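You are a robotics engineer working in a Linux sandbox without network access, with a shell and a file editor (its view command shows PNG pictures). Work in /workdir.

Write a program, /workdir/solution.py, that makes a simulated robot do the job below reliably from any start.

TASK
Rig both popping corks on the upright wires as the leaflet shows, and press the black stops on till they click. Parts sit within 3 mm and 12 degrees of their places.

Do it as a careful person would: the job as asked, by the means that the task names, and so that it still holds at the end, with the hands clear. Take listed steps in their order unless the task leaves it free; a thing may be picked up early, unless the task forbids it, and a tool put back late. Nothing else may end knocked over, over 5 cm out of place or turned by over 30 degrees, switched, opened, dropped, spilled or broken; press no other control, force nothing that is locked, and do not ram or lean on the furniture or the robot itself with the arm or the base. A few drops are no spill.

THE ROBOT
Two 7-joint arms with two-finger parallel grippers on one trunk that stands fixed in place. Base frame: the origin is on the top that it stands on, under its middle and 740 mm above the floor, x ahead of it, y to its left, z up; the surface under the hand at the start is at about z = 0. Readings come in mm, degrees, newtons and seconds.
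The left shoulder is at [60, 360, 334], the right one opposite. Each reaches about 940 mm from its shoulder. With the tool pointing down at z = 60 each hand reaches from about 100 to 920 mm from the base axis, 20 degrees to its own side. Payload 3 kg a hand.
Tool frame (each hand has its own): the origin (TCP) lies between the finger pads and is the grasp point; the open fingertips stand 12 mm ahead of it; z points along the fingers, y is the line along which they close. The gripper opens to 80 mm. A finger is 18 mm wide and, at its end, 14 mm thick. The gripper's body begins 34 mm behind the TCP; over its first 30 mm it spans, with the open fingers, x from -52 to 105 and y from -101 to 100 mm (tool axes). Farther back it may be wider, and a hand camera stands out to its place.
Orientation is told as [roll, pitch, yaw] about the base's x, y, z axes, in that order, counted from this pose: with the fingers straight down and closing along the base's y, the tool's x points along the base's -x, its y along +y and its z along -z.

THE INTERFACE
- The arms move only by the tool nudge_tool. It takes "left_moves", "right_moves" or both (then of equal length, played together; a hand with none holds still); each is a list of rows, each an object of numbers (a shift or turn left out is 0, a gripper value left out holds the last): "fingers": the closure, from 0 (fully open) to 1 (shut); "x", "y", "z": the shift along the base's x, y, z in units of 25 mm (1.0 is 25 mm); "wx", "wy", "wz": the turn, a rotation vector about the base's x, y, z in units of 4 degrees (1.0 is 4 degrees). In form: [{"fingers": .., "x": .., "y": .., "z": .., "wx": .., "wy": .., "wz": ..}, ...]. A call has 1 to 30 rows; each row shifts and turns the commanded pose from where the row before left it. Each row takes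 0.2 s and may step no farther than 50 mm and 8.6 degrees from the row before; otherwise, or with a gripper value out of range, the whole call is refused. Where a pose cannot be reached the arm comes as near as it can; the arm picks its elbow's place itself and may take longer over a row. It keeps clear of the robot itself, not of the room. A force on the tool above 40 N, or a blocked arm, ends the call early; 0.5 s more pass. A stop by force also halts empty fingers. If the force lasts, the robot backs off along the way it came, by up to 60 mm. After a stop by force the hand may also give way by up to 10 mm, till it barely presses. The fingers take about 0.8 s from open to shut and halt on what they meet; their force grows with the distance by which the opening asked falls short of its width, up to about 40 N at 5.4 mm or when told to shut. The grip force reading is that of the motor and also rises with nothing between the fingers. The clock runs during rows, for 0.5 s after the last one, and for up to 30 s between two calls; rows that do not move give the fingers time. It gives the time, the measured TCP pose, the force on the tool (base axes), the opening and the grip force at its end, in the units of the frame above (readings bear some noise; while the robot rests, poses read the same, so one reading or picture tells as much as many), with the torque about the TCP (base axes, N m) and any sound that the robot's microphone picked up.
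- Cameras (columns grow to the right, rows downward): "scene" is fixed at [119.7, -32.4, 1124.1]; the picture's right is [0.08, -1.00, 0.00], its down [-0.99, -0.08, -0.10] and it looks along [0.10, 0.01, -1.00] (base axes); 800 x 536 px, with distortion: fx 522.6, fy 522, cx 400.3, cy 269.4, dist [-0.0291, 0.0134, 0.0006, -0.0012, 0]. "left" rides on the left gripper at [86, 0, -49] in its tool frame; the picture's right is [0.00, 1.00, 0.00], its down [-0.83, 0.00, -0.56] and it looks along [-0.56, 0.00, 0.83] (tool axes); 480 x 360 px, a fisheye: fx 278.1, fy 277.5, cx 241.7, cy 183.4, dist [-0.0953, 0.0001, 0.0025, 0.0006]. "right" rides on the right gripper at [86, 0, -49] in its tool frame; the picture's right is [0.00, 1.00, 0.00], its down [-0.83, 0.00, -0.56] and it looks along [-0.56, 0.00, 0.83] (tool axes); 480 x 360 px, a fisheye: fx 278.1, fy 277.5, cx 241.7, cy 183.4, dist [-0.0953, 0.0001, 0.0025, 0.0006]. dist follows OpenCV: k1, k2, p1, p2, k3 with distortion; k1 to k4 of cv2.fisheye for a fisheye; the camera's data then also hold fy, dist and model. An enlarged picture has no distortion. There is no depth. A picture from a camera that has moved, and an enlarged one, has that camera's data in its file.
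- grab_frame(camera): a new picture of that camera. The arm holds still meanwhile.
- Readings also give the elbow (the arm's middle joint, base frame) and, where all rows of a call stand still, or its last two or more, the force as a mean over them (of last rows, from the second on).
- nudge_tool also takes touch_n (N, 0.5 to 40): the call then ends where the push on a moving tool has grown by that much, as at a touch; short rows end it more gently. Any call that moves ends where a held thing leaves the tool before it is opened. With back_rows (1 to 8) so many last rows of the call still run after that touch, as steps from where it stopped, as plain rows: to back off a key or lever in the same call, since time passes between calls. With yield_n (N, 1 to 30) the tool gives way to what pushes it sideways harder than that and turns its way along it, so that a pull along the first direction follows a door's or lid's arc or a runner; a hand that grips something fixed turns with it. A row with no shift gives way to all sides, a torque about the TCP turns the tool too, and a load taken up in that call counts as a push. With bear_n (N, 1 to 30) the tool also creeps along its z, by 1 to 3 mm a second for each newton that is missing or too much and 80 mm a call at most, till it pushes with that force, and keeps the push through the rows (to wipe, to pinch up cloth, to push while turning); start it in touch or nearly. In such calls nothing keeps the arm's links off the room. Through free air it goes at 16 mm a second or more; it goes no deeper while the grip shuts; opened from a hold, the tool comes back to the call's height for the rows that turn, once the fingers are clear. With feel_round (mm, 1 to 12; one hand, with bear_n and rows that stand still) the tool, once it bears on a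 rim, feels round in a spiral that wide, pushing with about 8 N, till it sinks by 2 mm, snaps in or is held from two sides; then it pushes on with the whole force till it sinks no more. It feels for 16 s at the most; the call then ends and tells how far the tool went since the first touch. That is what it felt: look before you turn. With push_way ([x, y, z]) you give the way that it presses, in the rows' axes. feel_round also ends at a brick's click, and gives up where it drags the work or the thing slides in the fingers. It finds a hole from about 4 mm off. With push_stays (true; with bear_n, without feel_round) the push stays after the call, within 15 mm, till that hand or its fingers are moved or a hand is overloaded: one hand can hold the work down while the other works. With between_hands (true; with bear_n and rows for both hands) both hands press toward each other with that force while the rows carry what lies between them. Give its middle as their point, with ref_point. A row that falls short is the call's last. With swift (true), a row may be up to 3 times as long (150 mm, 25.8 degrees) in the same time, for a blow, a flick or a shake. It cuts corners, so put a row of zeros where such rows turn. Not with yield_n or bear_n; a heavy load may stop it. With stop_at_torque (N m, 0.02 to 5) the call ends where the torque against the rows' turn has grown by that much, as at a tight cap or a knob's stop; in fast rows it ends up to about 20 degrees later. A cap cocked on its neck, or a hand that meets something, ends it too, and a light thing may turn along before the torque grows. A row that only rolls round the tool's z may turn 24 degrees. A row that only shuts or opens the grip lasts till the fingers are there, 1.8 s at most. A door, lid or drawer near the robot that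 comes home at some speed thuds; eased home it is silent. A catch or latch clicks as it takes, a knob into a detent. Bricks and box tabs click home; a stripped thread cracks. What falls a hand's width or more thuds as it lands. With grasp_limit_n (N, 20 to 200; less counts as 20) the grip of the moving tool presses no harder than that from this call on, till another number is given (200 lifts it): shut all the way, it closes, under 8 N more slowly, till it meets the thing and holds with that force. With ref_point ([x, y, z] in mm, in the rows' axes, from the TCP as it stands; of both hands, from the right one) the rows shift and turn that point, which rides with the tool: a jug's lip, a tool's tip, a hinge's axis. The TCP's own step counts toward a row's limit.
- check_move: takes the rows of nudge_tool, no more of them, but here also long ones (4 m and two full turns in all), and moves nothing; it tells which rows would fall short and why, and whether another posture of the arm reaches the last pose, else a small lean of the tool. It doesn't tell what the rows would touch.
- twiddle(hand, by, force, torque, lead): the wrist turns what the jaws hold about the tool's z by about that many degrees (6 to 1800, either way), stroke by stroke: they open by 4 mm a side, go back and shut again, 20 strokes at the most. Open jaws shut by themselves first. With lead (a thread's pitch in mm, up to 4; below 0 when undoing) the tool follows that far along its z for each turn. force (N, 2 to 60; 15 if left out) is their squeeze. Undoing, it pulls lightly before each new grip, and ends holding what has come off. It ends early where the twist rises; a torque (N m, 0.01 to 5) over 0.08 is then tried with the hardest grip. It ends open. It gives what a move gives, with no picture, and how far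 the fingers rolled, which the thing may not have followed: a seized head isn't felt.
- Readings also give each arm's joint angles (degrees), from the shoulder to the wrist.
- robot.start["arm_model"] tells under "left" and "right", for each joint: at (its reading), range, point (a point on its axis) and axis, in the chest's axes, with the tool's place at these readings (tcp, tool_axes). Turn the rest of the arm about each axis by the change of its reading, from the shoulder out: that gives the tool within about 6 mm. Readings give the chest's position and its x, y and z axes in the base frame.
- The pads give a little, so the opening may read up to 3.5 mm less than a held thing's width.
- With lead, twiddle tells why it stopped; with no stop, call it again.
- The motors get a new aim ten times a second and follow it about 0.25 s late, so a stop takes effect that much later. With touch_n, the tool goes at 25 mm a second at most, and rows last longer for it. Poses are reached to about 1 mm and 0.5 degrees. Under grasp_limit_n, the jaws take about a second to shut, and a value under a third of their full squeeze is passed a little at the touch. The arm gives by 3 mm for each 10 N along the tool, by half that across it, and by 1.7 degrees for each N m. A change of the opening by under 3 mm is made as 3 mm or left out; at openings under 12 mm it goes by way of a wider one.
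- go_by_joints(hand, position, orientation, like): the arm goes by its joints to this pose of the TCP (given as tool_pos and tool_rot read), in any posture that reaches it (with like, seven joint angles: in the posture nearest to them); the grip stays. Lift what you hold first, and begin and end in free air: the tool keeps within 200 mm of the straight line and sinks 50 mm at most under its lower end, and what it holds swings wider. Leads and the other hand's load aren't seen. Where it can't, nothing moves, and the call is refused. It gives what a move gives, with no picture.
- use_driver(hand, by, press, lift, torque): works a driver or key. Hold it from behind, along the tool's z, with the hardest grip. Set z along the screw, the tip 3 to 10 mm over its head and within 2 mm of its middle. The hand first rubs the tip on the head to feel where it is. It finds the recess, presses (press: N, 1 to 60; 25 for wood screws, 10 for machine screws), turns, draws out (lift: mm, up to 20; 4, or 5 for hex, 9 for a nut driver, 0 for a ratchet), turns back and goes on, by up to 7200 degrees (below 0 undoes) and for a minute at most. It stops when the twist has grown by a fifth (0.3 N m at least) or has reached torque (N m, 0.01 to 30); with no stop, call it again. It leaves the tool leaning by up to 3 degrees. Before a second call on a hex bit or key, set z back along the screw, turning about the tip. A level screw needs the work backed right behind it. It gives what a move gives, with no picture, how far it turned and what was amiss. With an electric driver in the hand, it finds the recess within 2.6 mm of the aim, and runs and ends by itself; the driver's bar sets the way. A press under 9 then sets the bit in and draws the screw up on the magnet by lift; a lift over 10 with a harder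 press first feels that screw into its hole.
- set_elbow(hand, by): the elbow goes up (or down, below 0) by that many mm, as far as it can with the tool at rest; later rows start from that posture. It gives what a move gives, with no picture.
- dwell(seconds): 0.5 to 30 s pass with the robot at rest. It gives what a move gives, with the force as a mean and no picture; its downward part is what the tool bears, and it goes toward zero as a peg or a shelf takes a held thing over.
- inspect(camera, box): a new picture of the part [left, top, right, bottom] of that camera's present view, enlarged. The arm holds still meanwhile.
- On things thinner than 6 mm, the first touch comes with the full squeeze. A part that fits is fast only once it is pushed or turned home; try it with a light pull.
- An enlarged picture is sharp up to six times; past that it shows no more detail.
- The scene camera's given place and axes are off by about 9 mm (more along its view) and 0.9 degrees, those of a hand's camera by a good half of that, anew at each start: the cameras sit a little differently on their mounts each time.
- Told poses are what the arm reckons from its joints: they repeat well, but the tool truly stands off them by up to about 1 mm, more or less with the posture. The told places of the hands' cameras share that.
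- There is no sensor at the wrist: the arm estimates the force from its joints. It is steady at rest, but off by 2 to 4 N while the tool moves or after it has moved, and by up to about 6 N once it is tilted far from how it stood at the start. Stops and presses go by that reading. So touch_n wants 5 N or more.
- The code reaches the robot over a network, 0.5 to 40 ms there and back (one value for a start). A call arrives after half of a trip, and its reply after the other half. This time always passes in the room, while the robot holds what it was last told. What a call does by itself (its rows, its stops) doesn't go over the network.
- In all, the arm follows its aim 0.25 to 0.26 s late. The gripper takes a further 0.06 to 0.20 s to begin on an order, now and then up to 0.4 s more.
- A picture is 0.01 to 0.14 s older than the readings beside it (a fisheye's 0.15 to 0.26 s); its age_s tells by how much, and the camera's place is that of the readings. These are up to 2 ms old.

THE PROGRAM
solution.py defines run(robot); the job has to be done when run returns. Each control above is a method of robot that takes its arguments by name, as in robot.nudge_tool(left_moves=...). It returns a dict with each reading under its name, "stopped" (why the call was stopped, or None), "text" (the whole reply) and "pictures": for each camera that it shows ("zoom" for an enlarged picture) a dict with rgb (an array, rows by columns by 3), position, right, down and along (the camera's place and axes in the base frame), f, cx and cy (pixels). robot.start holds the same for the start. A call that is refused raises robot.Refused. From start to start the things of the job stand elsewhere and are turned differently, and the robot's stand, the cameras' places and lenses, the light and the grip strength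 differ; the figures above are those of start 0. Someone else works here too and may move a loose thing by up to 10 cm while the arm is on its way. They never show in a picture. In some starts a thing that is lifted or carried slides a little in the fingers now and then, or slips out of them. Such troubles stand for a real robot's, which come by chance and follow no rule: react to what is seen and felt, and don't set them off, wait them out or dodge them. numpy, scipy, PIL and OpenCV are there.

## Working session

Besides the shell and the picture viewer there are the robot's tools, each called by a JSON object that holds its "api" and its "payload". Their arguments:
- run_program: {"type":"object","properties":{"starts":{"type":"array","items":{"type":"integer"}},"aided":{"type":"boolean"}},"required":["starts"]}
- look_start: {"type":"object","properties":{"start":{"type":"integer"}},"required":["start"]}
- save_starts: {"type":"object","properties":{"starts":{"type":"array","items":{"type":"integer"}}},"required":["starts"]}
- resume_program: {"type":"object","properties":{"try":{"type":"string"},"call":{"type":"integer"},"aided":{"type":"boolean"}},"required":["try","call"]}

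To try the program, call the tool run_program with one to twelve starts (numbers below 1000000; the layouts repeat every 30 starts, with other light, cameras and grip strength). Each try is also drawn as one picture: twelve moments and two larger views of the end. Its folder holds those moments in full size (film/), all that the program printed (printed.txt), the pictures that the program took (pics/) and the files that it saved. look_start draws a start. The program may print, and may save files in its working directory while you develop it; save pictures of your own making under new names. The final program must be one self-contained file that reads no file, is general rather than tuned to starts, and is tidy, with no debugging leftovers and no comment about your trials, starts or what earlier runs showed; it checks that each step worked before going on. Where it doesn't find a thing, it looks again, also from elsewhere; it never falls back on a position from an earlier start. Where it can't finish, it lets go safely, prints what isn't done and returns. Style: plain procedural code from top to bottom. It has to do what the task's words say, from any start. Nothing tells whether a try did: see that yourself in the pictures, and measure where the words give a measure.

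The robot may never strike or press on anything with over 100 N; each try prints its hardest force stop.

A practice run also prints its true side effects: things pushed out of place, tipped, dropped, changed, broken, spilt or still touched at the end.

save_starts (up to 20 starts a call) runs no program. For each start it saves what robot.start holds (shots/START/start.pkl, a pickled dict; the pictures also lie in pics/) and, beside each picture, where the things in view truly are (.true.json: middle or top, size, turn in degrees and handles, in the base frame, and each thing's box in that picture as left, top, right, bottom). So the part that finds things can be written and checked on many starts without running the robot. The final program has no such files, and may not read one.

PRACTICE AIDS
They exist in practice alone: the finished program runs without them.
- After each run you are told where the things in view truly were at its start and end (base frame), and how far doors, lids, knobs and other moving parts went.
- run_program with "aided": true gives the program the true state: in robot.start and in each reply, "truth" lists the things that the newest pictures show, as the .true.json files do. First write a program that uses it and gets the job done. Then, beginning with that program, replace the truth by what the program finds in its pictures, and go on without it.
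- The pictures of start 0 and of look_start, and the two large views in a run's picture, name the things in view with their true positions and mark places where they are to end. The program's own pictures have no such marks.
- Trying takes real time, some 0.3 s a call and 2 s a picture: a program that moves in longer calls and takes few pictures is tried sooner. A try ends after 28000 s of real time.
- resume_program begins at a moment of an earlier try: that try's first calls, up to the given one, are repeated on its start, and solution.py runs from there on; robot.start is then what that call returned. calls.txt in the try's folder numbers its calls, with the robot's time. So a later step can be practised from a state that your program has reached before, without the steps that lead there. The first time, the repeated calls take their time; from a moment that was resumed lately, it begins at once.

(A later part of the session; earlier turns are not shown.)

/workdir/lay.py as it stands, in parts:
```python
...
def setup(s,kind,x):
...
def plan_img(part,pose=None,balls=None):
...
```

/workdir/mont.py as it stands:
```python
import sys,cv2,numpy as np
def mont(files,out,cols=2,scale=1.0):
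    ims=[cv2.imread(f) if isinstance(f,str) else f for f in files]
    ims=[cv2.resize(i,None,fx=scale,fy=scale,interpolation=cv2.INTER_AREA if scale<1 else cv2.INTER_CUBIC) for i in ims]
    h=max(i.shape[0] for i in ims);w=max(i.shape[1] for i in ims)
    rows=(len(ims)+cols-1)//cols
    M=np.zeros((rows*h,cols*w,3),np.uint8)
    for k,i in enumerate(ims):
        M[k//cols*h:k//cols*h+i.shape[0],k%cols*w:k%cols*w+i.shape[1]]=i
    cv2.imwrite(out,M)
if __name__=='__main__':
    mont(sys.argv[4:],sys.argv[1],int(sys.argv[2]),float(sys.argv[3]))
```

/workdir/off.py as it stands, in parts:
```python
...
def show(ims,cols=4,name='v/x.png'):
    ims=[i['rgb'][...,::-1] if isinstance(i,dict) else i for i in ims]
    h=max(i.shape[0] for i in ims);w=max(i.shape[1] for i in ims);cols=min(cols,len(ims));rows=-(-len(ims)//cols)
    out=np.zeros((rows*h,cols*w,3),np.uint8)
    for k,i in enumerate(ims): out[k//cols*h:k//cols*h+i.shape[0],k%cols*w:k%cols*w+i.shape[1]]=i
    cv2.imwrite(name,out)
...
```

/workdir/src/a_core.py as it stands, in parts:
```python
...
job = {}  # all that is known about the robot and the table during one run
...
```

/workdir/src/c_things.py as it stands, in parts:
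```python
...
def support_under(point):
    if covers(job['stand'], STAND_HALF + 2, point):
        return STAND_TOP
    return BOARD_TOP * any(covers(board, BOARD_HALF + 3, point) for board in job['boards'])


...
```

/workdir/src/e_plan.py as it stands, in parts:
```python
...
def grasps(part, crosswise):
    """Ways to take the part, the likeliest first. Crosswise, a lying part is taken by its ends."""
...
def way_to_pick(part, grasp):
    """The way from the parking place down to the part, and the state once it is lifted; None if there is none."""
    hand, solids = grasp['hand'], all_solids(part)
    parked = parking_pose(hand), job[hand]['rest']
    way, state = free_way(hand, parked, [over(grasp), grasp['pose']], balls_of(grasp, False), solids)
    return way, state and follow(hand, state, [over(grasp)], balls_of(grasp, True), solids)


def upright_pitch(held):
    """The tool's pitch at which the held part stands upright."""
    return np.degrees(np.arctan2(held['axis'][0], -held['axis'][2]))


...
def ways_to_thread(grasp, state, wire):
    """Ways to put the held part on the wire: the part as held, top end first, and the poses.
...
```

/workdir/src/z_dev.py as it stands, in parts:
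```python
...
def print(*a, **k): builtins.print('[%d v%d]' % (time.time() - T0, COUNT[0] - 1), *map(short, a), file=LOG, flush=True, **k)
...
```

```bash
cd /workdir && cat src/e_plan.py src/f_setup.py
```

```text
# ---------------------------------------------------------------- planning moves

TRAVEL_HEIGHTS, LOOSE_TOP, HOVER, OVER_TIP = (110, 170, 250, 330), 76, 60, 18
GRASP_PITCHES = (-25, -12, 0, 10, 20, 30, 40, 55, 70)
JOINT_MARGINS = np.array([6, 6, 6, 3, 6, 6, 6])

# Balls that cover the hand with a margin, as x, y, z in tool axes and radius: its body, what sticks out
# of that, its flange, and the camera on its stalk. The camera's line of sight to the fingers has its own.
HAND_BALLS = ([(0, y, z, 26) for y in range(-84, 85, 21) for z in (-54, -73, -92)]
              + [(-39, y, z, 19) for y in (-7, 7) for z in (-57, -76)] + [(0, 63, -130, 32)]
              + [(0, 0, -95, 36)] + [(0, 0, z, 51) for z in range(-135, -256, -24)]
              + [(93, 0, -73, 24), (72, 0, -83, 13), (57, 0, -89, 13), (42, 0, -95, 13)])
SIGHT_BALLS = [(78, 0, -44, 6), (63, 0, -35, 6), (48, 0, -26, 6), (34, 0, -18, 5)]


def hand_balls(narrow, wide, held=None):
    """The balls of the hand, of its fingers anywhere between two openings, and of what they hold."""
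    fingers = [(x, y, z, 4) for x in (-5, 5) for y in np.linspace(narrow / 2 + 4, wide / 2 + 10.5, 4) for z in (4, -4)]
    fingers += [(0, wide / 2 + 9, -14, 11), (0, wide / 2 + 16, -27, 11)]
    balls = [HAND_BALLS, fingers, np.array(fingers) * [1, -1, 1, 1]]
    if held:
        inside = surface(held, KINDS[held['kind']]['profile'] * [.9, 1] - [0, 3.5])[:, ::6].reshape(-1, 3)
        balls.append(np.column_stack([inside, np.full(len(inside), 1.)]))
    return np.concatenate(balls)


def clearance(poses, balls, solids):
    points = np.array([pose[:3] + balls[:, :3] @ tool_axes(pose).T for pose in poses])
    return (gaps(points, solids) - balls[:, 3]).min()


def links(hand, angles):
    """A point on each joint's axis, these axes, and the tool's place and axes at the joint angles."""
    model = job[hand]['model']
    turns = Rotation.from_rotvec(model['axis'] * (angles - model['at'])[:, None], degrees=True).as_matrix()
    spin, offset, points, axes = np.eye(3), job['chest'], [], []
    for point, axis, turn in zip(model['point'], model['axis'], turns):
        points.append(spin @ point + offset)
        axes.append(spin @ axis)
        spin = spin @ turn
        offset = points[-1] - spin @ point
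    return np.array(points), np.array(axes), spin @ model['tcp'] + offset, spin @ model['tool_axes'].T


def forearm_balls(points, axes):
    """The balls of the forearm and of the wrist, whose motor sticks out to one side."""
    line = np.linspace(points[3], points[5], 7)
    middles = np.r_[line, line[4:] - 45 * axes[5], line[5:] - 80 * axes[5]]
    return np.column_stack([middles, [85, 80, 75, 70, 60, 58, 58, 60, 58, 60, 56, 60]])


def resting_arm(hand):
    points, _, place, axes = links(hand, job[hand]['rest'])
    return [rod(points[0], points[3], 90), rod(points[3], points[5], 90), rod(place - 320 * axes[:, 2], place, 120)]


def follow(hand, state, poses, balls, solids):
    """The state, a pose and joint angles, after the way through the poses; None if that way isn't free.

    The arm is taken to move its joints as little as it can, as the robot does.
    """
    angles, solids, forearm = state[1], solids + resting_arm(OTHER[hand]), []
    if clearance(along_path(state[0], poses, 12, 3), balls, solids) < 0:
        return None
    low, high = job[hand]['model']['range'].T
    low, high = np.minimum(low + JOINT_MARGINS, angles - 1), np.maximum(high - JOINT_MARGINS, angles + 1)
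    for pose in along_path(state[0], poses, 25, 5):
        for most in (25, 2):
            points, axes, place, frame = links(hand, angles)
            error = np.r_[(pose[:3] - place) / 1000, np.cross(frame.T, tool_axes(pose).T).sum(0) / 2]
            jacobian = np.r_[np.cross(axes, place - points).T / 1000, axes.T]
            change = np.degrees(jacobian.T @ np.linalg.solve(jacobian @ jacobian.T + 1e-5 * np.eye(6), error))
            angles = angles + change
            if np.abs(change).max() > most or (angles < low).any() or (angles > high).any():
                return None
        forearm.append(forearm_balls(points, axes))
    forearm = np.concatenate(forearm)
    return (poses[-1], angles) if (gaps(forearm[:, :3], solids) > forearm[:, 3]).all() else None


def state_of(hand):
    return job[hand]['pose'], np.array(job['reply'][hand + '_joint angles'])


def reachable(hand, poses):
    """Whether the robot's own check, which knows its body, lets the hand go through the poses."""
    steps = along_path(job[hand]['pose'], poses, 300, 40)[:30]
    return 'would fall short' not in job['robot'].check_move(**{hand + '_moves': rows_for(hand, steps)})['text']


def raised(pose, height=TRAVEL_HEIGHTS[-1]):
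    return np.r_[pose[:2], max(pose[2], height), pose[3:]]


def route(start, goal, height=TRAVEL_HEIGHTS[-1]):
    return [raised(start, height), raised(goal, height), goal]


def free_way(hand, state, poses, balls, solids):
    """The lowest free way to the first of the poses and on through the others, and the state after it.

    It goes up, across and down, and crosses over the height of any loose part. Both are None if there is none.
    """
    if clearance(along_path(poses[0], poses, 12, 3), balls, solids) >= 0:
        for height in TRAVEL_HEIGHTS:
            way = route(state[0], poses[0], height) + poses[1:]
            if clearance(between(*way[:2], 25, 5), balls, solids + [solid([0, 0, 0], [2000, 2000, LOOSE_TOP])]) > 12:
                after = follow(hand, state, way, balls, solids)
                if after:
                    return way, after
    return None, None


def backed(pose, by):
    return shifted(pose, -by * tool_axes(pose)[:, 2])


def in_tool(pose, part):
    """The part in tool axes, once the jaws have centred it and turned it square to them."""
    axes = tool_axes(pose)
    middle, axis = (part['middle'] - pose[:3]) @ axes, part['axis'] @ axes
    square = np.array([0, 1, 0] if abs(axis[1]) > .7 else [1, 0, 1])
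    return dict(part, middle=middle * [1, 0, 1], axis=unit(axis * square))


def carried(place, axes, held):
    return dict(held, middle=place + axes @ held['middle'], axis=axes @ held['axis'])


def fingertip_drop(pitch):
    """How far under the TCP the fingertips reach, with a little to spare."""
    return 1 + 12.3 * np.cos(np.radians(pitch)) + 9 * abs(np.sin(np.radians(pitch)))


def grip_point(part, closing):
    """Where jaws that close along this line are to meet the part."""
    return part['middle'] + KINDS[part['kind']]['grip'] * part['axis'] * (abs(part['axis'] @ closing) < .7)


def grasp_pose(part, yaw, pitch, slide):
    """Where to hold the part, with the fingers clear of the ground and the hand's body clear of the part."""
    pose = np.r_[grip_point(part, heading(yaw + 90)) + slide * heading(yaw), yaw, pitch]
    pose = backed(pose, max(0, -28 - surface(in_tool(pose, part), KINDS[part['kind']]['profile'])[..., 2].min()))
    pose[2] = max(pose[2], support_under(part['middle']) + fingertip_drop(pitch))
    return pose


def grasps(part, crosswise):
    """Ways to take the part, the likeliest first. Crosswise, a lying part is taken by its ends."""
    kind, solids, found = KINDS[part['kind']], all_solids(part), []
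    width = 2 * (kind['half'] if crosswise else kind['radius'])
    if upright(part):
        turns = itertools.product(range(-180, 180, 5), [0])
    else:
        turns = itertools.product(bearing(part['axis']) + np.array([0, 180]) + 90 * crosswise, (0, -6, 6, -12, 12))
    for (yaw, skew), pitch, slide, gap in itertools.product(turns, GRASP_PITCHES, (0, -2, 2, -4.5, 4.5), (5 + width / 20, 3)):
        pose, opening = grasp_pose(part, yaw + skew, pitch, slide), min(width + 2 * gap + abs(skew) / 3, 80)
        room = clearance([pose], np.r_[hand_balls(width, opening), SIGHT_BALLS], solids)
        if room < .5:
            continue
        held = in_tool(pose, part)
        x, _, z = grip_point(held, [0, 1, 0])
        off_pads = max(abs(x) - 4, z - 8, 0)
        askew = abs(np.cross(held['axis'], unit(CAMERA_AT))[1])  # a camera that looks along the hole sees it best
        cost = (12 * askew + 3 * off_pads ** 2 + max(pitch - 30, 0) / 3.5 + abs(slide) / 2 + abs(skew)
                + 8 * max(4.5 - room, 0) + 12 * (gap == 3))
        for hand, wound in itertools.product(SIDE, (pose + [0, 0, 0, turn, 0] for turn in (-360, 0, 360))):
            if abs(wound[3]) < 270:
                strain = abs(wound[3] + SIDE[hand] * 20) * .03 - np.clip(SIDE[hand] * pose[1], -300, 150) * .04
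                failures = sum(np.abs(wound - earlier).max() < 18 for earlier in job['tried'])
                found += [{'hand': hand, 'pose': wound, 'slide': slide, 'width': width, 'opening': opening, 'held': held,
                           'out': out, 'cost': cost + strain + 10 * failures + 6 * (out is UP)}
                          for out in (-tool_axes(pose)[:, 2], UP)[:1 + (pitch != 0)]]
    return sorted(found, key=lambda grasp: grasp['cost'])


def parking_pose(hand):
    return np.array([400., SIDE[hand] * 450, 400, 0, 25])


def over(grasp, height=HOVER):
    return shifted(grasp['pose'], height * grasp['out'])


def balls_of(grasp, holding):
    return hand_balls(grasp['width'], grasp['opening'], grasp['held'] if holding else None)


def way_to_pick(part, grasp):
    """The way from the parking place down to the part, and the state once it is lifted; None if there is none."""
    hand, solids = grasp['hand'], all_solids(part)
    parked = parking_pose(hand), job[hand]['rest']
    way, state = free_way(hand, parked, [over(grasp), grasp['pose']], balls_of(grasp, False), solids)
    return way, state and follow(hand, state, [over(grasp)], balls_of(grasp, True), solids)


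def upright_pitch(held):
    """The tool's pitch at which the held part stands upright."""
    return np.degrees(np.arctan2(held['axis'][0], -held['axis'][2]))


def holding_pose(held, yaw, foot):
    """The tool's pose at which the held part stands upright with its foot at this point."""
    pose = np.array([0, 0, 0, yaw, upright_pitch(held)])
    return shifted(pose, foot + KINDS[held['kind']]['half'] * UP - tool_axes(pose) @ held['middle'])


def threading_depth(kind):
    """How far the part is led down the wire: the stop to its seat, the others till the tip is past the fingers."""
    return STOP_DEPTH if kind == 'black stop' else KINDS[kind]['half'] + KINDS[kind]['grip'] + 12


def ways_to_thread(grasp, state, wire):
    """Ways to put the held part on the wire: the part as held, top end first, and the poses.

    The third and the fourth pose are to either side of the wire, where the camera sees it past the fingers.
    """
    hand, held, tip, solids = grasp['hand'], grasp['held'], wire['foot'] + WIRE_TOP * UP, all_solids(wire)
    ends = [held, dict(held, axis=-held['axis'])][:1 + KINDS[held['kind']]['either_way']]
    ways = [(end, yaw) for end in ends for yaw in range(-240, 241, 15) if abs(upright_pitch(end)) < 100]
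    for end, yaw in sorted(ways, key=lambda way: abs(way[1] + SIDE[hand] * 20) + abs(upright_pitch(way[0]) - 60) * 3):
        above, down = (holding_pose(end, yaw, tip + UP * z) for z in (OVER_TIP, -threading_depth(end['kind'])))
        aside = (26 + grasp['width']) * tool_axes(above)[:, 1]
        sights = [shifted(backed(above, abs(above[4]) / 2.5), side * aside) for side in (1, -1)]
        if clearance([down], balls_of(grasp, False), solids) > 2:
            way, after = free_way(hand, state, sights + [above], balls_of(grasp, True), all_solids())
            if way and follow(hand, after, [down, raised(down)], balls_of(grasp, False), solids):
                yield end, way + [down, raised(down)]


def direct_grasps(part, wire, most=None):
    """The grasps with which the part can go straight to the wire, each with the way to it."""
    failures = []
    for grasp in grasps(part, False)[:most]:
        pitch = upright_pitch(grasp['held'])
        sort = grasp['hand'], round(pitch)
        if (KINDS[part['kind']]['either_way'] or abs(pitch) < 95) and failures.count(sort) < 3:
            way, state = way_to_pick(part, grasp)
            if state and next(ways_to_thread(grasp, state, wire), None):
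                yield grasp, way
            elif state:
                failures.append(sort)


def other_grasps(part):
    """The grasps with which the part can at least be put elsewhere, each with the way to it."""
    for crosswise in (False, True)[:2 - upright(part)]:
        for grasp in grasps(part, crosswise):
            way, state = way_to_pick(part, grasp)
            if state:
                yield grasp, way


def ways_to_set_down(grasp, wire):
    """Ways to put the held part on a free spot of the table, first those from where it can go straight to the wire.

    The last way leads back to where it was taken.
    """
    hand, held, pitch, solids = grasp['hand'], grasp['held'], grasp['pose'][4], all_solids()
    lowest = surface(carried(0, tool_axes([0, 0, 0, 0, pitch]), held), KINDS[held['kind']]['profile'])[..., 2].min()
    height, spare = max(.5 - lowest, fingertip_drop(pitch)), []
    free = [np.array([x, y, 5.]) for x in range(160, 600, 40) for y in range(-480, 481, 40)]
    free = [spot for spot in free if gaps(spot, solids[1:]) > 35 + KINDS[held['kind']]['half']]
    free.sort(key=lambda spot: np.linalg.norm(spot - wire['foot'] - [-40, 0, 0]))
    for spot, yaw in itertools.product(free[:60:4], (0, 45, -45, 90, -90, 135, -135, 180, -180)):
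        pose = np.r_[spot[:2], height, yaw, pitch]
        way, _ = free_way(hand, state_of(hand), [shifted(pose, 20 * UP), pose], balls_of(grasp, True), solids)
        if way and next(direct_grasps(carried(pose[:3], tool_axes(pose), held), wire, 150), None):
            yield way
        elif way:
            spare.append(way)
    yield from spare
    yield route(job[hand]['pose'], over(grasp)) + [grasp['pose']]


# ---------------------------------------------------------------- getting about

def go(hand, poses, **options):
    if not move(hand, poses, **options):
        raise Setback(f"the {hand} arm was stopped on its way ({job['reply']['stopped']})")


def settle(hand, pose, point=np.zeros(3)):
    """Go to the pose and trim it till this point, in tool axes, truly is where the pose would put it."""
    goal = pose[:3] + tool_axes(pose) @ point
    for _ in range(3):
        arrived = move(hand, [pose], step=10, touch_n=15)
        place, axes = measured(hand)
        miss = goal - place - axes @ point
        if not arrived or np.linalg.norm(miss) < .4:
            break
        pose = shifted(pose, miss)


def empty_hand(hand):
    return hand_balls(0, grip_width(hand))


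def park(hand):
    """Take the hand out of the way, with the arm in the posture that it first had there."""
    arm, goal = job[hand], parking_pose(hand)
    if np.abs(arm['pose'] - goal).max() > 3:
        way = 'parts' in job and free_way(hand, state_of(hand), [goal], empty_hand(hand), all_solids())[0]
        way = way or route(arm['pose'], goal)
        go(hand, way if reachable(hand, way) else [raised(arm['pose'])])
    angles = state_of(hand)[1]
    if np.abs(arm.setdefault('rest', angles) - angles).max() > 12:
        go(hand, [np.r_[arm['pose'][:2], goal[2], arm['pose'][3:]]])
        job['reply'] = job['robot'].go_by_joints(
            hand=hand, position=goal[:3].tolist(), orientation=[0, goal[4], 0], like=arm['rest'].tolist())
        arm['pose'] = goal
        adopt_measured(hand)


def park_both():
    for hand in SIDE:
        park(hand)


def travel(hand, goal):
    """Take the empty hand to the pose by a free way. Gives False, and stays, where there is none."""
    way, _ = free_way(hand, state_of(hand), [goal], empty_hand(hand), all_solids())
    if not way:
        return False
    park(OTHER[hand])
    if not reachable(hand, way):
        return False
    go(hand, way)
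    return True


def vantages(point, distance, pitches):
    """Take one hand after the other to places with a clear view of the point, and give that hand each time."""
    def cost(way):
        hand, pitch, yaw = way
        return (abs(yaw) + 50 * pitches.index(pitch) - np.clip(SIDE[hand] * point[1], -300, 150) * .5
                - 30 * (np.abs(job[hand]['pose'] - parking_pose(hand)).max() > 3))

    for hand, pitch, yaw in sorted(itertools.product(SIDE, pitches, (0, 45, -45, 90, -90)), key=cost):
        pose = viewpoint(point, distance, yaw, pitch)
        eye = pose[:3] + tool_axes(pose) @ CAMERA_AT
        if not hidden(eye, point + 25 * unit(eye - point), 12) and travel(hand, pose):
            set_jaws(hand, 80)
            yield hand


# ---------------------------------------------------------------- getting to know the cameras and the table

# Edges of a finger's pad, in tool axes and from its gripping face.
PAD_LINES = np.array([[(8.7, 9.4, -4), (8.7, 9.4, 8)], [(8.7, 1, -5.3), (8.7, 8, -5.3)], [(8, 8.2, -5.3), (-8, 8.2, -5.3)],
                      [(-8.7, 1, -5.3), (-8.7, 8, -5.3)], [(8.7, 2, 9.95), (8.7, 12, 9.95)]])
TABLE_TONES = np.array([-.19, -.12])


def with_mount(view, mount):
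    return dict(view, camera=camera_of(view, mount))


def pad_edges(view, shift):
    lines = PAD_LINES + [0, view['width'] / 2, 0]
    lines = view['place'] + np.concatenate([lines, lines * [1, -1, 1]]) @ view['axes'].T
    return line_edges(with_mount(view, np.r_[shift, 0, 0, 0]), lines[:, 0], lines[:, 1], 10)


def dot_edges(view, stand):
    return joined([ring_edges(view, dot + 8 * CIRCLE, np.ones(len(CIRCLE))) for dot in placed(stand, DOTS_ON_STAND)])


def learn_camera_place(hand):
    """Find where the camera sits by the finger pads in its picture, at two openings."""
    views = []
    for width in (46, 20):
        set_jaws(hand, width)
        views.append(look(hand, measured(hand)[0], 20 + width / 2))
    set_jaws(hand, 80)
    score, shift = fit(views, pad_edges, [(unit(CAMERA_AT) * back, [8, 8, 8]) for back in range(-16, 17, 2)], 55)[0]
    print('pads', hand, score, shift)
    job[hand]['mount'][:3] = refine(views, pad_edges, shift, np.full(3, 3.), np.zeros((2, 2)), 4)


def learn_camera_turn(hand):
    """Find how the camera is turned, and the stand's exact place, by the two dots seen from several sides."""
    middle, side, seen = placed(job['stand'], DOTS_ON_STAND).mean(0), SIDE[hand], []
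    park(OTHER[hand])
    for aside, yaw, pitch in ((-100, 0, 26), (160, 0, 26), (0, -90, 34), (0, -90, 10)):
        go(hand, [viewpoint(middle + [0, side * aside, 0], 440, side * yaw, pitch)])
        view = look(hand, middle, 80)
        score, stand = fit([view], dot_edges, [(job['stand'], [20, 20, 3])], 25 * scale_at(view, middle))[0]
        print('dots', hand, score, stand)
        if score > .5:
            seen.append((view, project(view, placed(stand, DOTS_ON_STAND))))

    def misses(numbers):
        mount, dots = np.r_[job[hand]['mount'][:3], numbers[:3]], placed(numbers[3:], DOTS_ON_STAND)
        return np.r_[np.ravel([(project(with_mount(view, mount), dots) - pixels) * 400 / view['f'] for view, pixels in seen]),
                     numbers[:3] * .4]

    if len(seen) < 2:
        raise Setback(f"the {hand} camera didn't make out the stand")
    numbers = least_squares(misses, np.r_[0, 0, 0, job['stand']]).x
    print('turn', hand, numbers, misses(numbers).std())
    job[hand]['mount'][3:], job['stand'] = numbers[:3], numbers[3:]


def learn_cast(hand, views):
    """Set the camera's colours by the table, the coolest large thing that it sees."""
    views = [view for view in views if view['hand'] == hand]
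    tones = np.concatenate([view['tones'][::8, ::8, :2].reshape(-1, 2) for view in views])
    cast = np.r_[np.median(tones[tones.sum(1) < np.median(tones.sum(1))], axis=0) - TABLE_TONES, 0]
    job[hand]['cast'] += cast
    for view in views:
        view['tones'] -= cast


def survey(wider):
    """Pictures of the table from above, tile by tile; the wider survey looks from between the first one's places."""
    views = []
    for hand in SIDE:
        park_both()
        for row, y in enumerate(range(450 + 90 * wider, -1, -180)):
            for x in range(160 - 90 * wider, 611, 180)[::(-1) ** row]:
                tile = np.array([x, SIDE[hand] * y, 0.])
                pose = viewpoint(tile, 480, 0, 34 + (340 - x) / 9)
                if reachable(hand, [pose]):
                    go(hand, [pose], width=80)
                    views.append(look(hand, tile, 140))
    return views


def find_stand(views):
    """The stand's [x, y, yaw], by its orange and its green dot."""
    orange, green = ([on_level(view, pixel, STAND_TOP) for view in views
                      for pixel in spots(view, colour, 8 * scale_at(view, on_level(view, middle_of(view), STAND_TOP)))]
                     for colour in ('orange', 'green'))
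    pairs = sorted(itertools.product(orange, green), key=lambda pair: abs(np.linalg.norm(pair[0] - pair[1]) - 100))
    for left, right in pairs[:12]:
        middle, yaw = (left + right) / 2, bearing(left - right) - 90
        pose = viewpoint(middle, 440, 0, 26)
        if abs(np.linalg.norm(left - right) - 100) < 15 and reachable('right', [pose]):
            go('right', [pose])
            view = look('right', middle, 80)
            guesses = [(np.r_[(middle - turned(yaw) @ DOTS_ON_STAND.mean(0))[:2], yaw + turn], [20, 20, 3]) for turn in range(-9, 10, 3)]
            score, stand = fit([view], dot_edges, guesses, 20 * scale_at(view, middle))[0]
            print('stand?', score, stand)
            if score > .8:
                return stand
    raise Setback("the stand wasn't found")


def note_survey(views):
    for view in views:
        view['camera'] = camera_of(view)
    note_furniture(views)
    note_parts([part for view in views for part in parts_in(dict(view))])


def learn_scene(wider):
    park_both()
    for hand in SIDE:
        learn_camera_place(hand)
    views = survey(wider)
    for hand in SIDE:
        learn_cast(hand, views)
    job['stand'] = find_stand(views)
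    for hand in ('right', 'left'):
        learn_camera_turn(hand)
    job['wires'] = [{'foot': foot, 'parts': [], 'clicked': False} for foot in placed(job['stand'], WIRES_ON_STAND)]
    note_survey(views)


def set_up():
    """Learn the cameras and what is on the table, and where that fails, try again from other places."""
    for wider in (False, True, False):
        try:
            return learn_scene(wider)
        except (Setback, job['robot'].Refused) as trouble:
            print(f'Looking around: {trouble}.')
    raise Impasse("the things on the table couldn't be made out")
```

```bash
cd /workdir && cat src/g_act.py src/z_dev.py; cat t22.py lay.py lg.sh
```

```text
# ---------------------------------------------------------------- picking a part up

def forget(part):
    job['parts'] = [other for other in job['parts'] if other is not part]


def glance_at(part):
    """Look anew at the part and around it. Gives the part as it is now, or None if it isn't there."""
    forget(part)
    kinds = look_alikes(KINDS[part['kind']]['colour'])
    for hand in itertools.islice(vantages(part['middle'], 420, (4, 18, 58, 34)), 2):
        around = parts_in(look(hand, part['middle'], 140))
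        note_parts(job['parts'] + [other for other in around if gaps(other['middle'], [part_solid(part)]) > 3])
        view = look(hand, part['middle'], 50)
        seen = max((resting_part(view, kind, part['middle'], 15, 15, part) for kind in kinds), key=score_of)
        print('glance', hand, part, seen)
        if seen['score'] > LEAST_MATCH:
            seen['checked'] = True
            job['parts'] = [seen] + [other for other in job['parts'] if gaps(other['middle'], [part_solid(seen)]) > 3]
            return seen
    return None


def loose_part(kind, wire):
    """The loose part of this kind that lies handiest for the wire, freshly seen."""
    aside = wire['foot'] - placed(job['stand'], [0, 0, 0])
    for wider in (None, False, True):
        if wider is not None:
            note_survey(survey(wider))
        for _ in range(6):
            known = sorted((part for part in job['parts'] if part['kind'] == kind), key=score_of, reverse=True)
            known = known or [part for part in job['parts']
                              if KINDS[part['kind']]['colour'] == KINDS[kind]['colour'] and 'checked' not in part]
            if not known:
                break
            part = max(known[:still_loose(kind)], key=lambda part: part['middle'] @ aside)
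            part = part if part.pop('just_seen', False) else glance_at(part)
            if part and part['kind'] == kind:
                return part
    raise Impasse(f"no loose {kind} was found")


def hover(part, grasp, way):
    """Take the open hand over the part, and fit the grasp to what it sees there. Gives the part as seen."""
    hand, pose, kind = grasp['hand'], grasp['pose'], KINDS[part['kind']]
    go(hand, way[:-1], width=grasp['opening'])
    seen = resting_part(look(hand, part['middle'], 22 + kind['half']), part['kind'], part['middle'], 8, 15, part)
    print('hover', seen)
    if seen['score'] < .4:
        raise Setback("it is no longer in its place")
    if kind['either_way'] and seen['axis'] @ part['axis'] < 0:
        seen['axis'] = -seen['axis']
    forget(part)
    job['parts'].append(seen)
    seen['checked'] = True
    turn = 0 if upright(seen) else (bearing(seen['axis']) - bearing(part['axis']) + 180) % 360 - 180
    for yaw in (pose[3] + turn, pose[3]):
        grasp['pose'] = grasp_pose(seen, yaw, pose[4], grasp['slide'])
        room = clearance([over(grasp), grasp['pose']], balls_of(grasp, False), all_solids(seen))
        if abs(yaw - pose[3] - turn) < 6 and seen['axis'] @ part['axis'] > .9 and room > -1.5:
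            return seen
    seen['just_seen'] = True
    raise Setback("it lies otherwise than it seemed")


def pick(part, wire):
    """Take the part and lift it, if it can be so that it can go straight to the wire."""
    park_both()
    for grasp, way in itertools.chain(direct_grasps(part, wire), other_grasps(part)):
        if reachable(grasp['hand'], way):
            break
    else:
        raise Setback("there is no way to take it")
    print('grasp', grasp, way[1][2])
    hand = grasp['hand']
    job['tried'].append(grasp['pose'])
    part = hover(part, grasp, way)
    settle(hand, over(grasp, 25))
    move(hand, [shifted(job[hand]['pose'], -25 * grasp['out'])], step=5, touch_n=8)
    place = measured(hand)[0]
    print('approach', place - grasp['pose'][:3], job['reply']['stopped'])
    if np.linalg.norm(place - grasp['pose'][:3]) < 3.5:
        set_jaws(hand, 0)
        print('grip', grip_width(hand), job['reply'][hand + '_force'])
    if abs(grip_width(hand) + 1 - grasp['width']) > 3.5:
        set_jaws(hand, grasp['opening'])
        go(hand, [over(grasp)])
        raise Setback("it didn't come between the fingers")
    forget(part)
    job['grasp'] = dict(grasp, held=in_tool(np.r_[place, grasp['pose'][3:]], part))
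    carry([over(grasp)])


def holds():
    """Whether the part that was picked is still in the fingers."""
    return job['grasp'] is not None and grip_width(job['grasp']['hand']) > job['grasp']['width'] / 2


def carry(poses):
    arrived = move(job['grasp']['hand'], poses, step=30)
    if not holds():
        raise Setback('it slipped out of the fingers')
    if not arrived:
        raise Setback(f"the arm was stopped on its way ({job['reply']['stopped']})")


def see_held():
    """Note how the part sits in the fingers now: as before, unless the picture clearly shows that it slid."""
    def part_of(numbers):
        return dict(held, middle=np.array([numbers[0], 0, numbers[1]]), axis=turned(0, numbers[2])[:, 2])

    def model(view, numbers):
        return held_edges(view, carried(view['place'], view['axes'], part_of(numbers)))

    hand, held = job['grasp']['hand'], job['grasp']['held']
    if abs(held['axis'][1]) > .7:
        return held
    view = look(hand, carried(*measured(hand), held)['middle'], KINDS[held['kind']]['half'] + 16)
    before = np.r_[held['middle'][::2], np.degrees(np.arctan2(*held['axis'][::2]))]
    scale, down = scale_at(view, view['place']), -view['axes'][2, ::2]
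    still = fit([view], model, [(before, [.3, .3, .8])], 1.5 * scale)[0]
    guesses = [(before + [*slid * down, turn], [1, 1, 6]) for slid in (0, 4, 8, 12) for turn in range(-45, 46, 15)]
    slid = fit([view], model, guesses, 7 * scale, tries=5)[0]
    score, numbers = slid if slid[0] > still[0] + .3 else still
    print('held', before, 'still', still, 'slid', slid, 'SLID' * (slid[0] > still[0] + .3))
    if score > .45:
        job['grasp']['held'] = part_of(numbers)
    return job['grasp']['held']


def let_go(way):
    """Open the fingers a little and take them away through these poses."""
    grasp, job['grasp'] = job['grasp'], None
    set_jaws(grasp['hand'], grasp['opening'])
    print('let go', job['reply'].get('heard'))
    go(grasp['hand'], way)


def set_down(wire):
    """Put the held part on a free spot of the table."""
    hand, held = job['grasp']['hand'], see_held()
    way = next((way for way in ways_to_set_down(job['grasp'], wire) if reachable(hand, way)), None)
    if way is None:
        raise Impasse(f"no place was found to put the {held['kind']} down")
    print('set down', way[-1], way[1][2])
    carry(way[:-1])
    move(hand, way[-1:], step=5, touch_n=6)
    job['parts'].append(carried(*measured(hand), held))
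    let_go([shifted(way[-2], HOVER * UP)])


# ---------------------------------------------------------------- threading

# Where to aim, from the wire's tip, one try after the other: along and across the hand's yaw.
AIMS = [(0, 0), (-1.7, 0), (1.7, 0), (0, 1.7), (0, -1.7), (-3.4, 0), (3.4, 0), (-5, 0), (5, 0)]


def wire_edges(view, tip):
    sides = tip + WIRE_RADIUS * unit(np.cross(tip - view['camera'][0], UP)) * [[1], [-1]]
    return line_edges(view, sides - 2 * UP, sides - 16 * UP, 15)


def sight_wire(wire, sights):
    """Where the wire's tip is, by pictures from the two poses."""
    tip, views = wire['foot'] + WIRE_TOP * UP, []
    for pose in sights:
        carry([pose])
        views.append(look(job['grasp']['hand'], tip - 6 * UP, 22))
    score, seen = fit(views, wire_edges, [(tip, [3, 3, .01])], 4 * scale_at(views[0], tip))[0]
    print('wire', score, seen - tip)
    return seen if score > LEAST_MATCH else tip


def foot_of(held):
    return held['middle'] - KINDS[held['kind']]['half'] * held['axis']


def lower(hand, wire, by, force):
    """Lower the hand till it meets the force, and note whether a stop clicks home on the wire."""
    move(hand, [shifted(job[hand]['pose'], -by * UP)], step=3, touch_n=force)
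    print('lower', job['grasp'] and foot_of(carried(*measured(hand), job['grasp']['held'])) - wire['foot'], bool(job['reply']['stopped']), job['reply'][hand + '_force'], job['reply'].get('heard'))
    wire['clicked'] |= any(sound in str(job['reply'].get('heard')) for sound in ('snap', 'click'))


def press(hand, wire):
    """Press on, harder each time, till the stop clicks."""
    for force in (16, 24, 32):
        if not wire['clicked']:
            lower(hand, wire, 3 + force / 2.5, force)


def press_from_above(wire):
    """Press a stop that sits on the wire with the tips of the shut fingers."""
    knob = wire['foot'] + UP * (WIRE_TOP - STOP_DEPTH + 2 * KINDS['black stop']['half'])
    for hand, yaw in itertools.product(SIDE, (0, 90, -90)):
        if travel(hand, np.r_[knob + 60 * UP, yaw, 0]):
            set_jaws(hand, 0)
            settle(hand, np.r_[knob + 24 * UP, yaw, 0])
            lower(hand, wire, 16, 8)
            press(hand, wire)
            go(hand, [raised(job[hand]['pose'])])
            break
    if not wire['clicked']:
        raise Setback("it didn't click")


def thread(wire):
    """Put the held part on the wire and let go of it."""
    grasp = job['grasp']
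    hand = grasp['hand']
    see_held()
    for planned, way in ways_to_thread(grasp, state_of(hand), wire):
        if reachable(hand, way):
            break
    else:
        raise Setback("it has to be taken anew to reach the wire")
    grasp['held'], yaw = planned, way[-1][3]
    print('way', yaw, upright_pitch(planned), way[0][2])
    carry(way[:3])
    tip = sight_wire(wire, way[2:4])
    for aside in AIMS:
        held, aim = see_held(), tip + turned(yaw) @ [*aside, 0]
        if held['axis'] @ planned['axis'] < .95:
            raise Setback("it has turned in the fingers")
        carry([holding_pose(held, yaw, aim + OVER_TIP * UP)])
        settle(hand, holding_pose(held, yaw, aim + 5 * UP), foot_of(held))
        lower(hand, wire, 5 + threading_depth(held['kind']), 11)
        if foot_of(carried(*measured(hand), held))[2] < WIRE_TOP - 5 or wire['clicked']:
            break
        carry([shifted(job[hand]['pose'], OVER_TIP * UP)])
    else:
        raise Setback("it didn't go onto the wire")
    if held['kind'] == 'black stop':
        press(hand, wire)
    let_go([raised(job[hand]['pose'])])


def sits_on(wire, kind):
    """Whether a part of this kind is seen in its place as the next on the wire."""
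    due = on_wire(wire, kind)
    for hand in itertools.islice(vantages(due['middle'], 360, (0, -10, 14)), 3):
        view = look(hand, due['middle'], 50)
        seen = best_part(view, lambda middle: dict(due, middle=middle), [(due['middle'], [1, 1, 4])], 6)
        print('sits', kind, seen['score'], seen['middle'] - due['middle'])
        if seen['score'] > LEAST_MATCH:
            return True
    return False


# ---------------------------------------------------------------- the job

def rig(wire, kind):
    """Bring a part of the kind onto the wire, beginning anew after each setback."""
    lifted = troubled = False
    for _ in range(14):
        try:
            if holds():
                set_down(wire)
                lifted = False
            job['grasp'] = None
            if troubled:
                park_both()
            if lifted and sits_on(wire, kind):
                if kind == 'black stop' and not wire['clicked']:
                    press_from_above(wire)
                wire['parts'].append(on_wire(wire, kind))
                return
            lifted = troubled = False
            pick(loose_part(kind, wire), wire)
            lifted = True
            thread(wire)
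        except (Setback, job['robot'].Refused) as trouble:
            print(f'The {kind}: {trouble}.')
            troubled = True
    raise Impasse(f"the {kind} couldn't be put on its wire")


def wind_up():
    """Put down what is still held, take the hands clear, and tell what isn't done."""
    try:
        if holds():
            set_down(job['wires'][0])
        park_both()
    except (Setback, Impasse, job['robot'].Refused) as trouble:
        print(f"The hands couldn't be taken clear: {trouble}.")
    for number, (dot, kinds) in enumerate(zip(('orange', 'green'), zip(*STEPS))):
        done = len(job['wires'][number]['parts']) if job['wires'] else 0
        print(f'The wire by the {dot} dot', f"still lacks: {', '.join(kinds[done:])}." if kinds[done:] else 'is rigged.')


def run(robot):
    begin(robot)
    try:
        set_up()
        print(job['stand'], job['leaflet'], job['boards'], *job['parts'], sep='\n')
        for step in STEPS:
            for wire, kind in zip(job['wires'], step):
                print('=====', kind)
                rig(wire, kind)
    except Impasse as trouble:
        print(f'Giving up: {trouble}.')
    wind_up()


import pickle, time, builtins, sys, os, traceback, copy
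np.set_printoptions(suppress=True, precision=2, linewidth=200)
LOG = open('log.txt', 'w'); T0 = time.time(); COUNT = [0]
def short(a):
    if isinstance(a, float): return '%.2f' % a
    if isinstance(a, dict): return '{' + ' '.join(short(v) for k, v in a.items()) + '}'
    if isinstance(a, (tuple, list)): return '(' + ' '.join(map(short, a)) + ')'
    return str(a)
def print(*a, **k): builtins.print('[%d v%d]' % (time.time() - T0, COUNT[0] - 1), *map(short, a), file=LOG, flush=True, **k)
_look = look
os.makedirs('views', exist_ok=True)
def look(hand, point, radius):
    v = _look(hand, point, radius)
    d = {k: x for k, x in v.items() if k != 'tones'}
    d.update(point=point, radius=radius, by=sys._getframe(1).f_code.co_name, cast=job[hand]['cast'].copy(), mount=job[hand]['mount'].copy(), rgb=LAST['rgb'], truth=LAST.get('truth'),
             job=copy.deepcopy({k: x for k, x in job.items() if k not in ('robot', 'reply')}), angles={h: job['reply'][h + '_joint angles'] for h in SIDE})
    for h in SIDE: d['job'][h]['lens']['rgb'] = np.zeros((360, 480, 0))
    pickle.dump(d, open('views/%03d.pkl' % COUNT[0], 'wb')); COUNT[0] += 1
    return v
LAST = {}
_tones_of = tones_of
def tones_of(rgb, cast):
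    LAST['rgb'] = rgb; return _tones_of(rgb, cast)
_run = run
class Spy:
    def __init__(self, robot): self.r = robot
    def __getattr__(self, name):
        f = getattr(self.r, name)
        if name != 'inspect': return f
        def g(**k):
            r = f(**k); LAST['truth'] = r.get('truth'); return r
        return g
def run(robot):
    try: _run(Spy(robot))
    except Exception: print(traceback.format_exc())
    print('END', job['reply']['clock'])
exec(open('lay.py').read())
if __name__=='__main__':
  for s in map(int,sys.argv[1:]):
    full(s);t0=time.time();line=''
    for step in STEPS:
        for wire,kind in zip(job['wires'],step):
            c=[p for p in job['parts'] if p['kind']==kind]
            if c:
                part=max(c,key=lambda p:p['middle']@(wire['foot']-placed(job['stand'],[0,0,0])))
                g,w=next(direct_grasps(part,wire),(None,None));how=''
                if not g: g,w=next(other_grasps(part),(None,None));how='OTHER'
                if not g: line+=f" NONE[{kind} {part['middle'].round()} {part['axis'].round(1)}]"
                elif how or g['cost']>22: line+=f" {how}[{kind[:5]} {part['middle'][:2].round()} {g['hand'][0]} {g['pose'][3:].round()} c{g['cost']:.0f}]"
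                forget(part)
            wire['parts'].append(on_wire(wire,kind))
    print(s,'%.0fs'%(time.time()-t0),line.replace('  ',' '),flush=True)
exec(open('off.py').read())
import json
def layout(s):
    d={}
    for c in ['scene','left','right']:
        for t in json.load(open(f'shots/{s}/pics/000_{c}.true.json'))['things']: d[(t['name'],tuple(t['centre']))]=t
    fake(s);job['parts']=[];job['boards']=[];job['stand']=None
    for t in d.values():
        k=kname(t['name']);c=np.array(t['centre'],float)
        if k in KINDS:
            if t['tilt']<30: ax=UP;c[2]=KINDS[k]['half']+t['foot_top_z'][0]
            else: ax=turned(t['yaw']+90*('bead' in k),KINDS[k]['tilt'])[:,2]
            job['parts'].append({'kind':k,'middle':c,'axis':ax,'score':1})
        elif 'leaflet' in k: job['leaflet']=np.r_[(c-94*heading(t['yaw']+90))[:2],t['yaw']+90]
        elif 'board' in k: job['boards'].append(np.r_[c[:2],t['yaw']+90])
        elif 'stand' in k: job['stand']=np.r_[c[:2],0]
        else: print('?',t)
    return d
import sys
ST=pickle.load(open('v/stands.pkl','rb'))
def full(s):
    layout(s);job['stand']=np.r_[ST[s],0.]
    for p in job['parts']:
        if upright(p): p['middle'][2]=KINDS[p['kind']]['half']+10*(p['middle'][2]>KINDS[p['kind']]['half']+5)
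    job['boards']=[b for b in job['boards']]
    job['wires']=[{'foot':f,'parts':[],'clicked':False} for f in placed(job['stand'],WIRES_ON_STAND)]
    for p in job['parts']:
        if p['middle'][2]-(KINDS[p['kind']]['half'] if upright(p) else KINDS[p['kind']]['radius'])>6 and support_under(p['middle'])==0:
            job['boards'].append(np.r_[p['middle'][:2],0]);
CASES=[(2,'red bead',498),(4,'egg weight',468),(4,'black stop',201),(6,'blue bead',279),(8,'black stop',458),(9,'black stop',478),(11,'black stop',403),(13,'brass bead',267),(14,'brass bead',522),(17,'brass bead',150),(18,'brass bead',385),(18,'orange cork',83),(21,'red bead',199),(21,'blue bead',422),(23,'egg weight',510),(26,'blue bead',332),(27,'brass bead',535),(29,'blue bead',394)]
def setup(s,kind,x):
    full(s)
    part=[p for p in job['parts'] if p['kind']==kind and abs(p['middle'][0]-x)<2][0]
    for step in STEPS:
        if kind in step:
            if step[0]!=kind: job['wires'][0]['parts'].append(on_wire(job['wires'][0],step[0]));job['parts']=[p for p in job['parts'] if p['kind']!=step[0]]
            break
        for w,k in zip(job['wires'],step): w['parts'].append(on_wire(w,k));job['parts']=[p for p in job['parts'] if p['kind']!=k]
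    return part
def plan_img(part,pose=None,balls=None):
    x,y=np.meshgrid(np.arange(220,-220,-1.),np.arange(220,-220,-1.),indexing='ij');S=all_solids()[1:]
    im=np.full((440,440,3),255,np.uint8)
    for z,c in ((5,(200,220,240)),(17,(120,160,200)),(60,(0,160,0)),(150,(200,100,0)),(260,(0,0,0))):
        P=np.dstack([x+part['middle'][0],y+part['middle'][1],np.full_like(x,z)]);g=gaps(P,S)
        cs,_=cv2.findContours((g<.6).astype(np.uint8),cv2.RETR_LIST,cv2.CHAIN_APPROX_NONE);cv2.drawContours(im,cs,-1,c,1)
    if pose is not None:
        for b in balls:
            q=pose[:3]+tool_axes(pose)@b[:3]-part['middle']
            if b[2]>-140: cv2.circle(im,(int(220-q[1]),int(220-q[0])),int(b[3]),(0,0,255),1)
    return im
#!/bin/bash
cat runs/$1*/log.txt | sed "s/stopped in row.*tool got/TOUCH/; s/egg weight/egg/g; s/ bead//g; s/black stop/stop/g; s/  */ /g" | cut -c1-${2:-200} | grep -v '^{\| dots \| pads \|^   '
```

```bash
cd /workdir && cat src/*.py > solution.py; cat off.py; export OMP_NUM_THREADS=1; python t22.py 5 11 17 6 10 13
```

```text
import pickle,glob,time,os
from mont import mont
import numpy as np
np.set_printoptions(suppress=True, precision=2, linewidth=200)
for f in sorted(glob.glob('src/[a-y]_*.py')): exec(compile(open(f).read(),f,'exec'))
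STARTS=[3,8,9,12,13,14,15,18,21,29]
def data(s,run='010'):
    D=pickle.load(open(f'runs/{run}_start{s}/data.pkl','rb'))
    job.clear()
    for h in SIDE: job[h]={'mount':np.zeros(6)}
    return D
def draw(view,edges,scale=1,crop=None,col=(255,0,255)):
    im=view['rgb'][...,::-1].copy();p,n,w=edges;o=np.zeros(2)
    if crop:
        c=p[w>0].mean(0);o=np.clip(np.round(c-crop/2),0,480-crop).astype(int);im=im[o[1]:o[1]+crop,o[0]:o[0]+crop]
    im=cv2.resize(im,None,fx=scale,fy=scale,interpolation=cv2.INTER_CUBIC)
    for q in p[w>0]: cv2.circle(im,tuple(np.round(((q-o+.5)*scale-.5)*16).astype(int)),12,col,-1,cv2.LINE_AA,4)
    return im
def cal(s):
    D=data(s);M,X=pickle.load(open('v/mounts.pkl','rb'))[s]
    for h in SIDE: job[h]['mount']=M[h]
    for h in SIDE:
        T=np.concatenate([tones_of(v['rgb'][::4,::4],0).reshape(-1,3) for v in D['views'] if v['hand']==h and v['by']=='tile'][2:4]);w=T[:,:2].sum(1)
        job[h]['cast']=np.r_[np.median(T[w<np.percentile(w,60),:2],0)-[-.19,-.12],0]
    for v in D['views']: v['camera']=camera_of(v);v['tones']=tones_of(v['rgb'],job[v['hand']]['cast'])
    D['stand']=X;D['things']=list(D['truth'].values());D['tiles']=[v for v in D['views'] if v['by']=='tile']
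    return D
def kname(n): return {'line stop':'black stop','green popping cork':'green cork','orange popping cork':'orange cork'}.get(n,n)
class Fake: pass
def fake(s):
    r=Fake();r.start=pickle.load(open(f'shots/{s}/start.pkl','rb'));begin(r);job['reply']=dict(r.start)
    job.update(stand=np.array([390,0,0.]),leaflet=np.array([900,0,0.]),wires=[],parts=[],boards=[])
    for h in SIDE: job[h]['rest']=state_of(h)[1]
    for h in SIDE:
        st=follow(h,state_of(h),[np.array([400,SIDE[h]*450,400,0,25.])],np.array([[0,0,0,0.]]),[]) 
        job[h]['rest']=st[1];setstate(h,st)
def setstate(h,st): job[h]['pose']=st[0];job['reply'][h+'_joint angles']=st[1]
def load(run,n):
    d=glob.glob(f'runs/{run}*' if isinstance(run,str) else 'runs/%03d_*'%run)[0]
    v=pickle.load(open(f'{d}/views/{n:03d}.pkl','rb'))
    job.clear();job.update(v['job']);job['reply']={h+'_joint angles':v['angles'][h] for h in SIDE}
    v['tones']=tones_of(v['rgb'],v['cast']);return v
def show(ims,cols=4,name='v/x.png'):
    ims=[i['rgb'][...,::-1] if isinstance(i,dict) else i for i in ims]
    h=max(i.shape[0] for i in ims);w=max(i.shape[1] for i in ims);cols=min(cols,len(ims));rows=-(-len(ims)//cols)
    out=np.zeros((rows*h,cols*w,3),np.uint8)
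    for k,i in enumerate(ims): out[k//cols*h:k//cols*h+i.shape[0],k%cols*w:k%cols*w+i.shape[1]]=i
    cv2.imwrite(name,out)
def views_by(run,*names):
    d=glob.glob(f'runs/{run}*' if isinstance(run,str) else 'runs/%03d_*'%run)[0]
    for f in sorted(glob.glob(d+'/views/*.pkl')):
        n=int(f[-7:-4])
        if pickle.load(open(f,'rb'))['by'] in names: yield n,load(run,n)
def nearest(v): return min(job['parts'],key=lambda p:np.linalg.norm(p['middle']-v['point']))
5 28s  [blue [505. 181.] l [-45. 30.] c174]
11 33s  [brass [ 274. -114.] r [-40. 30.] c215] OTHER[black [403. 55.] l [-177. -25.] c3]
17 40s  [brass [183. 401.] r [-25. 30.] c213]
6 22s  [black [274. 124.] l [66. 40.] c78]
10 20s  [black [213. -35.] r [30. 10.] c62]
13 21s  OTHER[egg w [448. 289.] l [27. 0.] c-5] [black [424. -79.] r [71. 0.] c30]
```

```bash
cd /workdir && cat > t30.py <<'EOF'
exec(open('lay.py').read())
from collections import Counter
for s,kind,x in [(5,'blue bead',505),(11,'brass bead',274),(17,'brass bead',183),(6,'black stop',274),(10,'black stop',213),(13,'egg weight',448)]:
    part=setup(s,kind,x)
    G=grasps(part,False)
    print('==',s,kind,part['middle'],part['axis'],len(G),'stand',job['stand'])
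    for wire in job['wires']:
        fails=[];n=0
        out=Counter()
        for g in G:
            if g['cost']>60: break
            way,state=way_to_pick(part,g)
            key=(g['hand'][0],round(upright_pitch(g['held'])),round(g['pose'][4]))
            if not state: out[key+('nopick',)]+=1; continue
            ok=next(ways_to_thread(g,state,wire),None)
            out[key+('ok' if ok else 'nothread',)]+=1
            if ok: print('   first ok',g['hand'],g['pose'],g['cost']);break
            n+=1
            if n>25: break
        print(dict(out))
EOF
OMP_NUM_THREADS=1 python t30.py
```

```text
== 5 blue bead [505. 181.   7.] [0. 0. 1.] 10248 stand [390. -10.   0.]
{}
{}
== 11 brass bead [ 274.  -114.     6.5] [0. 0. 1.] 17120 stand [340.  40.   0.]
{}
{}
== 17 brass bead [183.  401.    6.5] [0. 0. 1.] 5904 stand [290.  40.   0.]
{}
{}
== 6 black stop [274. 124.   7.] [0.59 0.81 0.  ] 764 stand [340.  40.   0.]
{('l', -115, -25, 'nothread'): 17, ('l', 120, 30, 'nothread'): 6, ('l', -115, -25, 'nopick'): 4, ('r', -115, -25, 'nopick'): 9, ('l', 120, 30, 'nopick'): 12, ('l', 110, 20, 'nopick'): 5, ('l', 130, 40, 'nothread'): 2, ('r', 120, 30, 'nopick'): 2, ('r', 120, 30, 'nothread'): 1, ('l', 130, 40, 'nopick'): 1}
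{('l', -115, -25, 'nothread'): 17, ('l', 120, 30, 'nothread'): 6, ('l', -115, -25, 'nopick'): 4, ('r', -115, -25, 'nopick'): 9, ('l', 120, 30, 'nopick'): 12, ('l', 110, 20, 'nopick'): 5, ('l', 130, 40, 'nothread'): 2, ('r', 120, 30, 'nopick'): 2, ('r', 120, 30, 'nothread'): 1, ('l', 130, 40, 'nopick'): 1}
== 10 black stop [213. -35.   7.] [0.81 0.59 0.  ] 1676 stand [290. -10.   0.]
{('r', -115, -25, 'nopick'): 28, ('r', -102, -12, 'nopick'): 37, ('l', -115, -25, 'nopick'): 19, ('r', -90, 0, 'nopick'): 15, ('l', -102, -12, 'nothread'): 22, ('l', -90, 0, 'nopick'): 9, ('r', 110, 20, 'nopick'): 6, ('l', 110, 20, 'nothread'): 2, ('r', 120, 30, 'nopick'): 4, ('l', 120, 30, 'nothread'): 2, ('l', 110, 20, 'nopick'): 1, ('r', 130, 40, 'nopick'): 1}
{('r', -115, -25, 'nopick'): 28, ('r', -102, -12, 'nopick'): 37, ('l', -115, -25, 'nopick'): 19, ('r', -90, 0, 'nopick'): 15, ('l', -102, -12, 'nothread'): 22, ('l', -90, 0, 'nopick'): 9, ('r', 110, 20, 'nopick'): 6, ('l', 110, 20, 'nothread'): 2, ('r', 120, 30, 'nopick'): 4, ('l', 120, 30, 'nothread'): 2, ('l', 110, 20, 'nopick'): 1, ('r', 130, 40, 'nopick'): 1}
== 13 egg weight [448. 289.   7.] [-0.45  0.89  0.  ] 0 stand [390.  40.   0.]
{}
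{}
```

```bash
cd /workdir && cat > t30.py <<'EOF'
exec(open('lay.py').read())
ims=[]
for s,kind,x in [(5,'blue bead',505),(11,'brass bead',274),(17,'brass bead',183),(6,'black stop',274),(10,'black stop',213),(13,'egg weight',448)]:
    part=setup(s,kind,x)
    print(s,support_under(part['middle']),[b.round() for b in job['boards']])
    ims.append(plan_img(part))
show(ims,3)
EOF
OMP_NUM_THREADS=1 python t30.py
```

```text
5 10 [array([ 380., -245.,    0.]), array([429., 231.,   0.])]
11 10 [array([292., 225.,  38.]), array([ 392., -214.,    0.]), array([ 267., -155.,    0.])]
17 10 [array([ 328., -162.,    0.]), array([229., 333.,   0.]), array([374., 322.,   0.])]
6 0 [array([355., 245.,  -4.]), array([ 330., -195.,    0.])]
10 0 [array([ 280., -245.,    0.])]
13 0 [array([317., 274.,  27.])]
```

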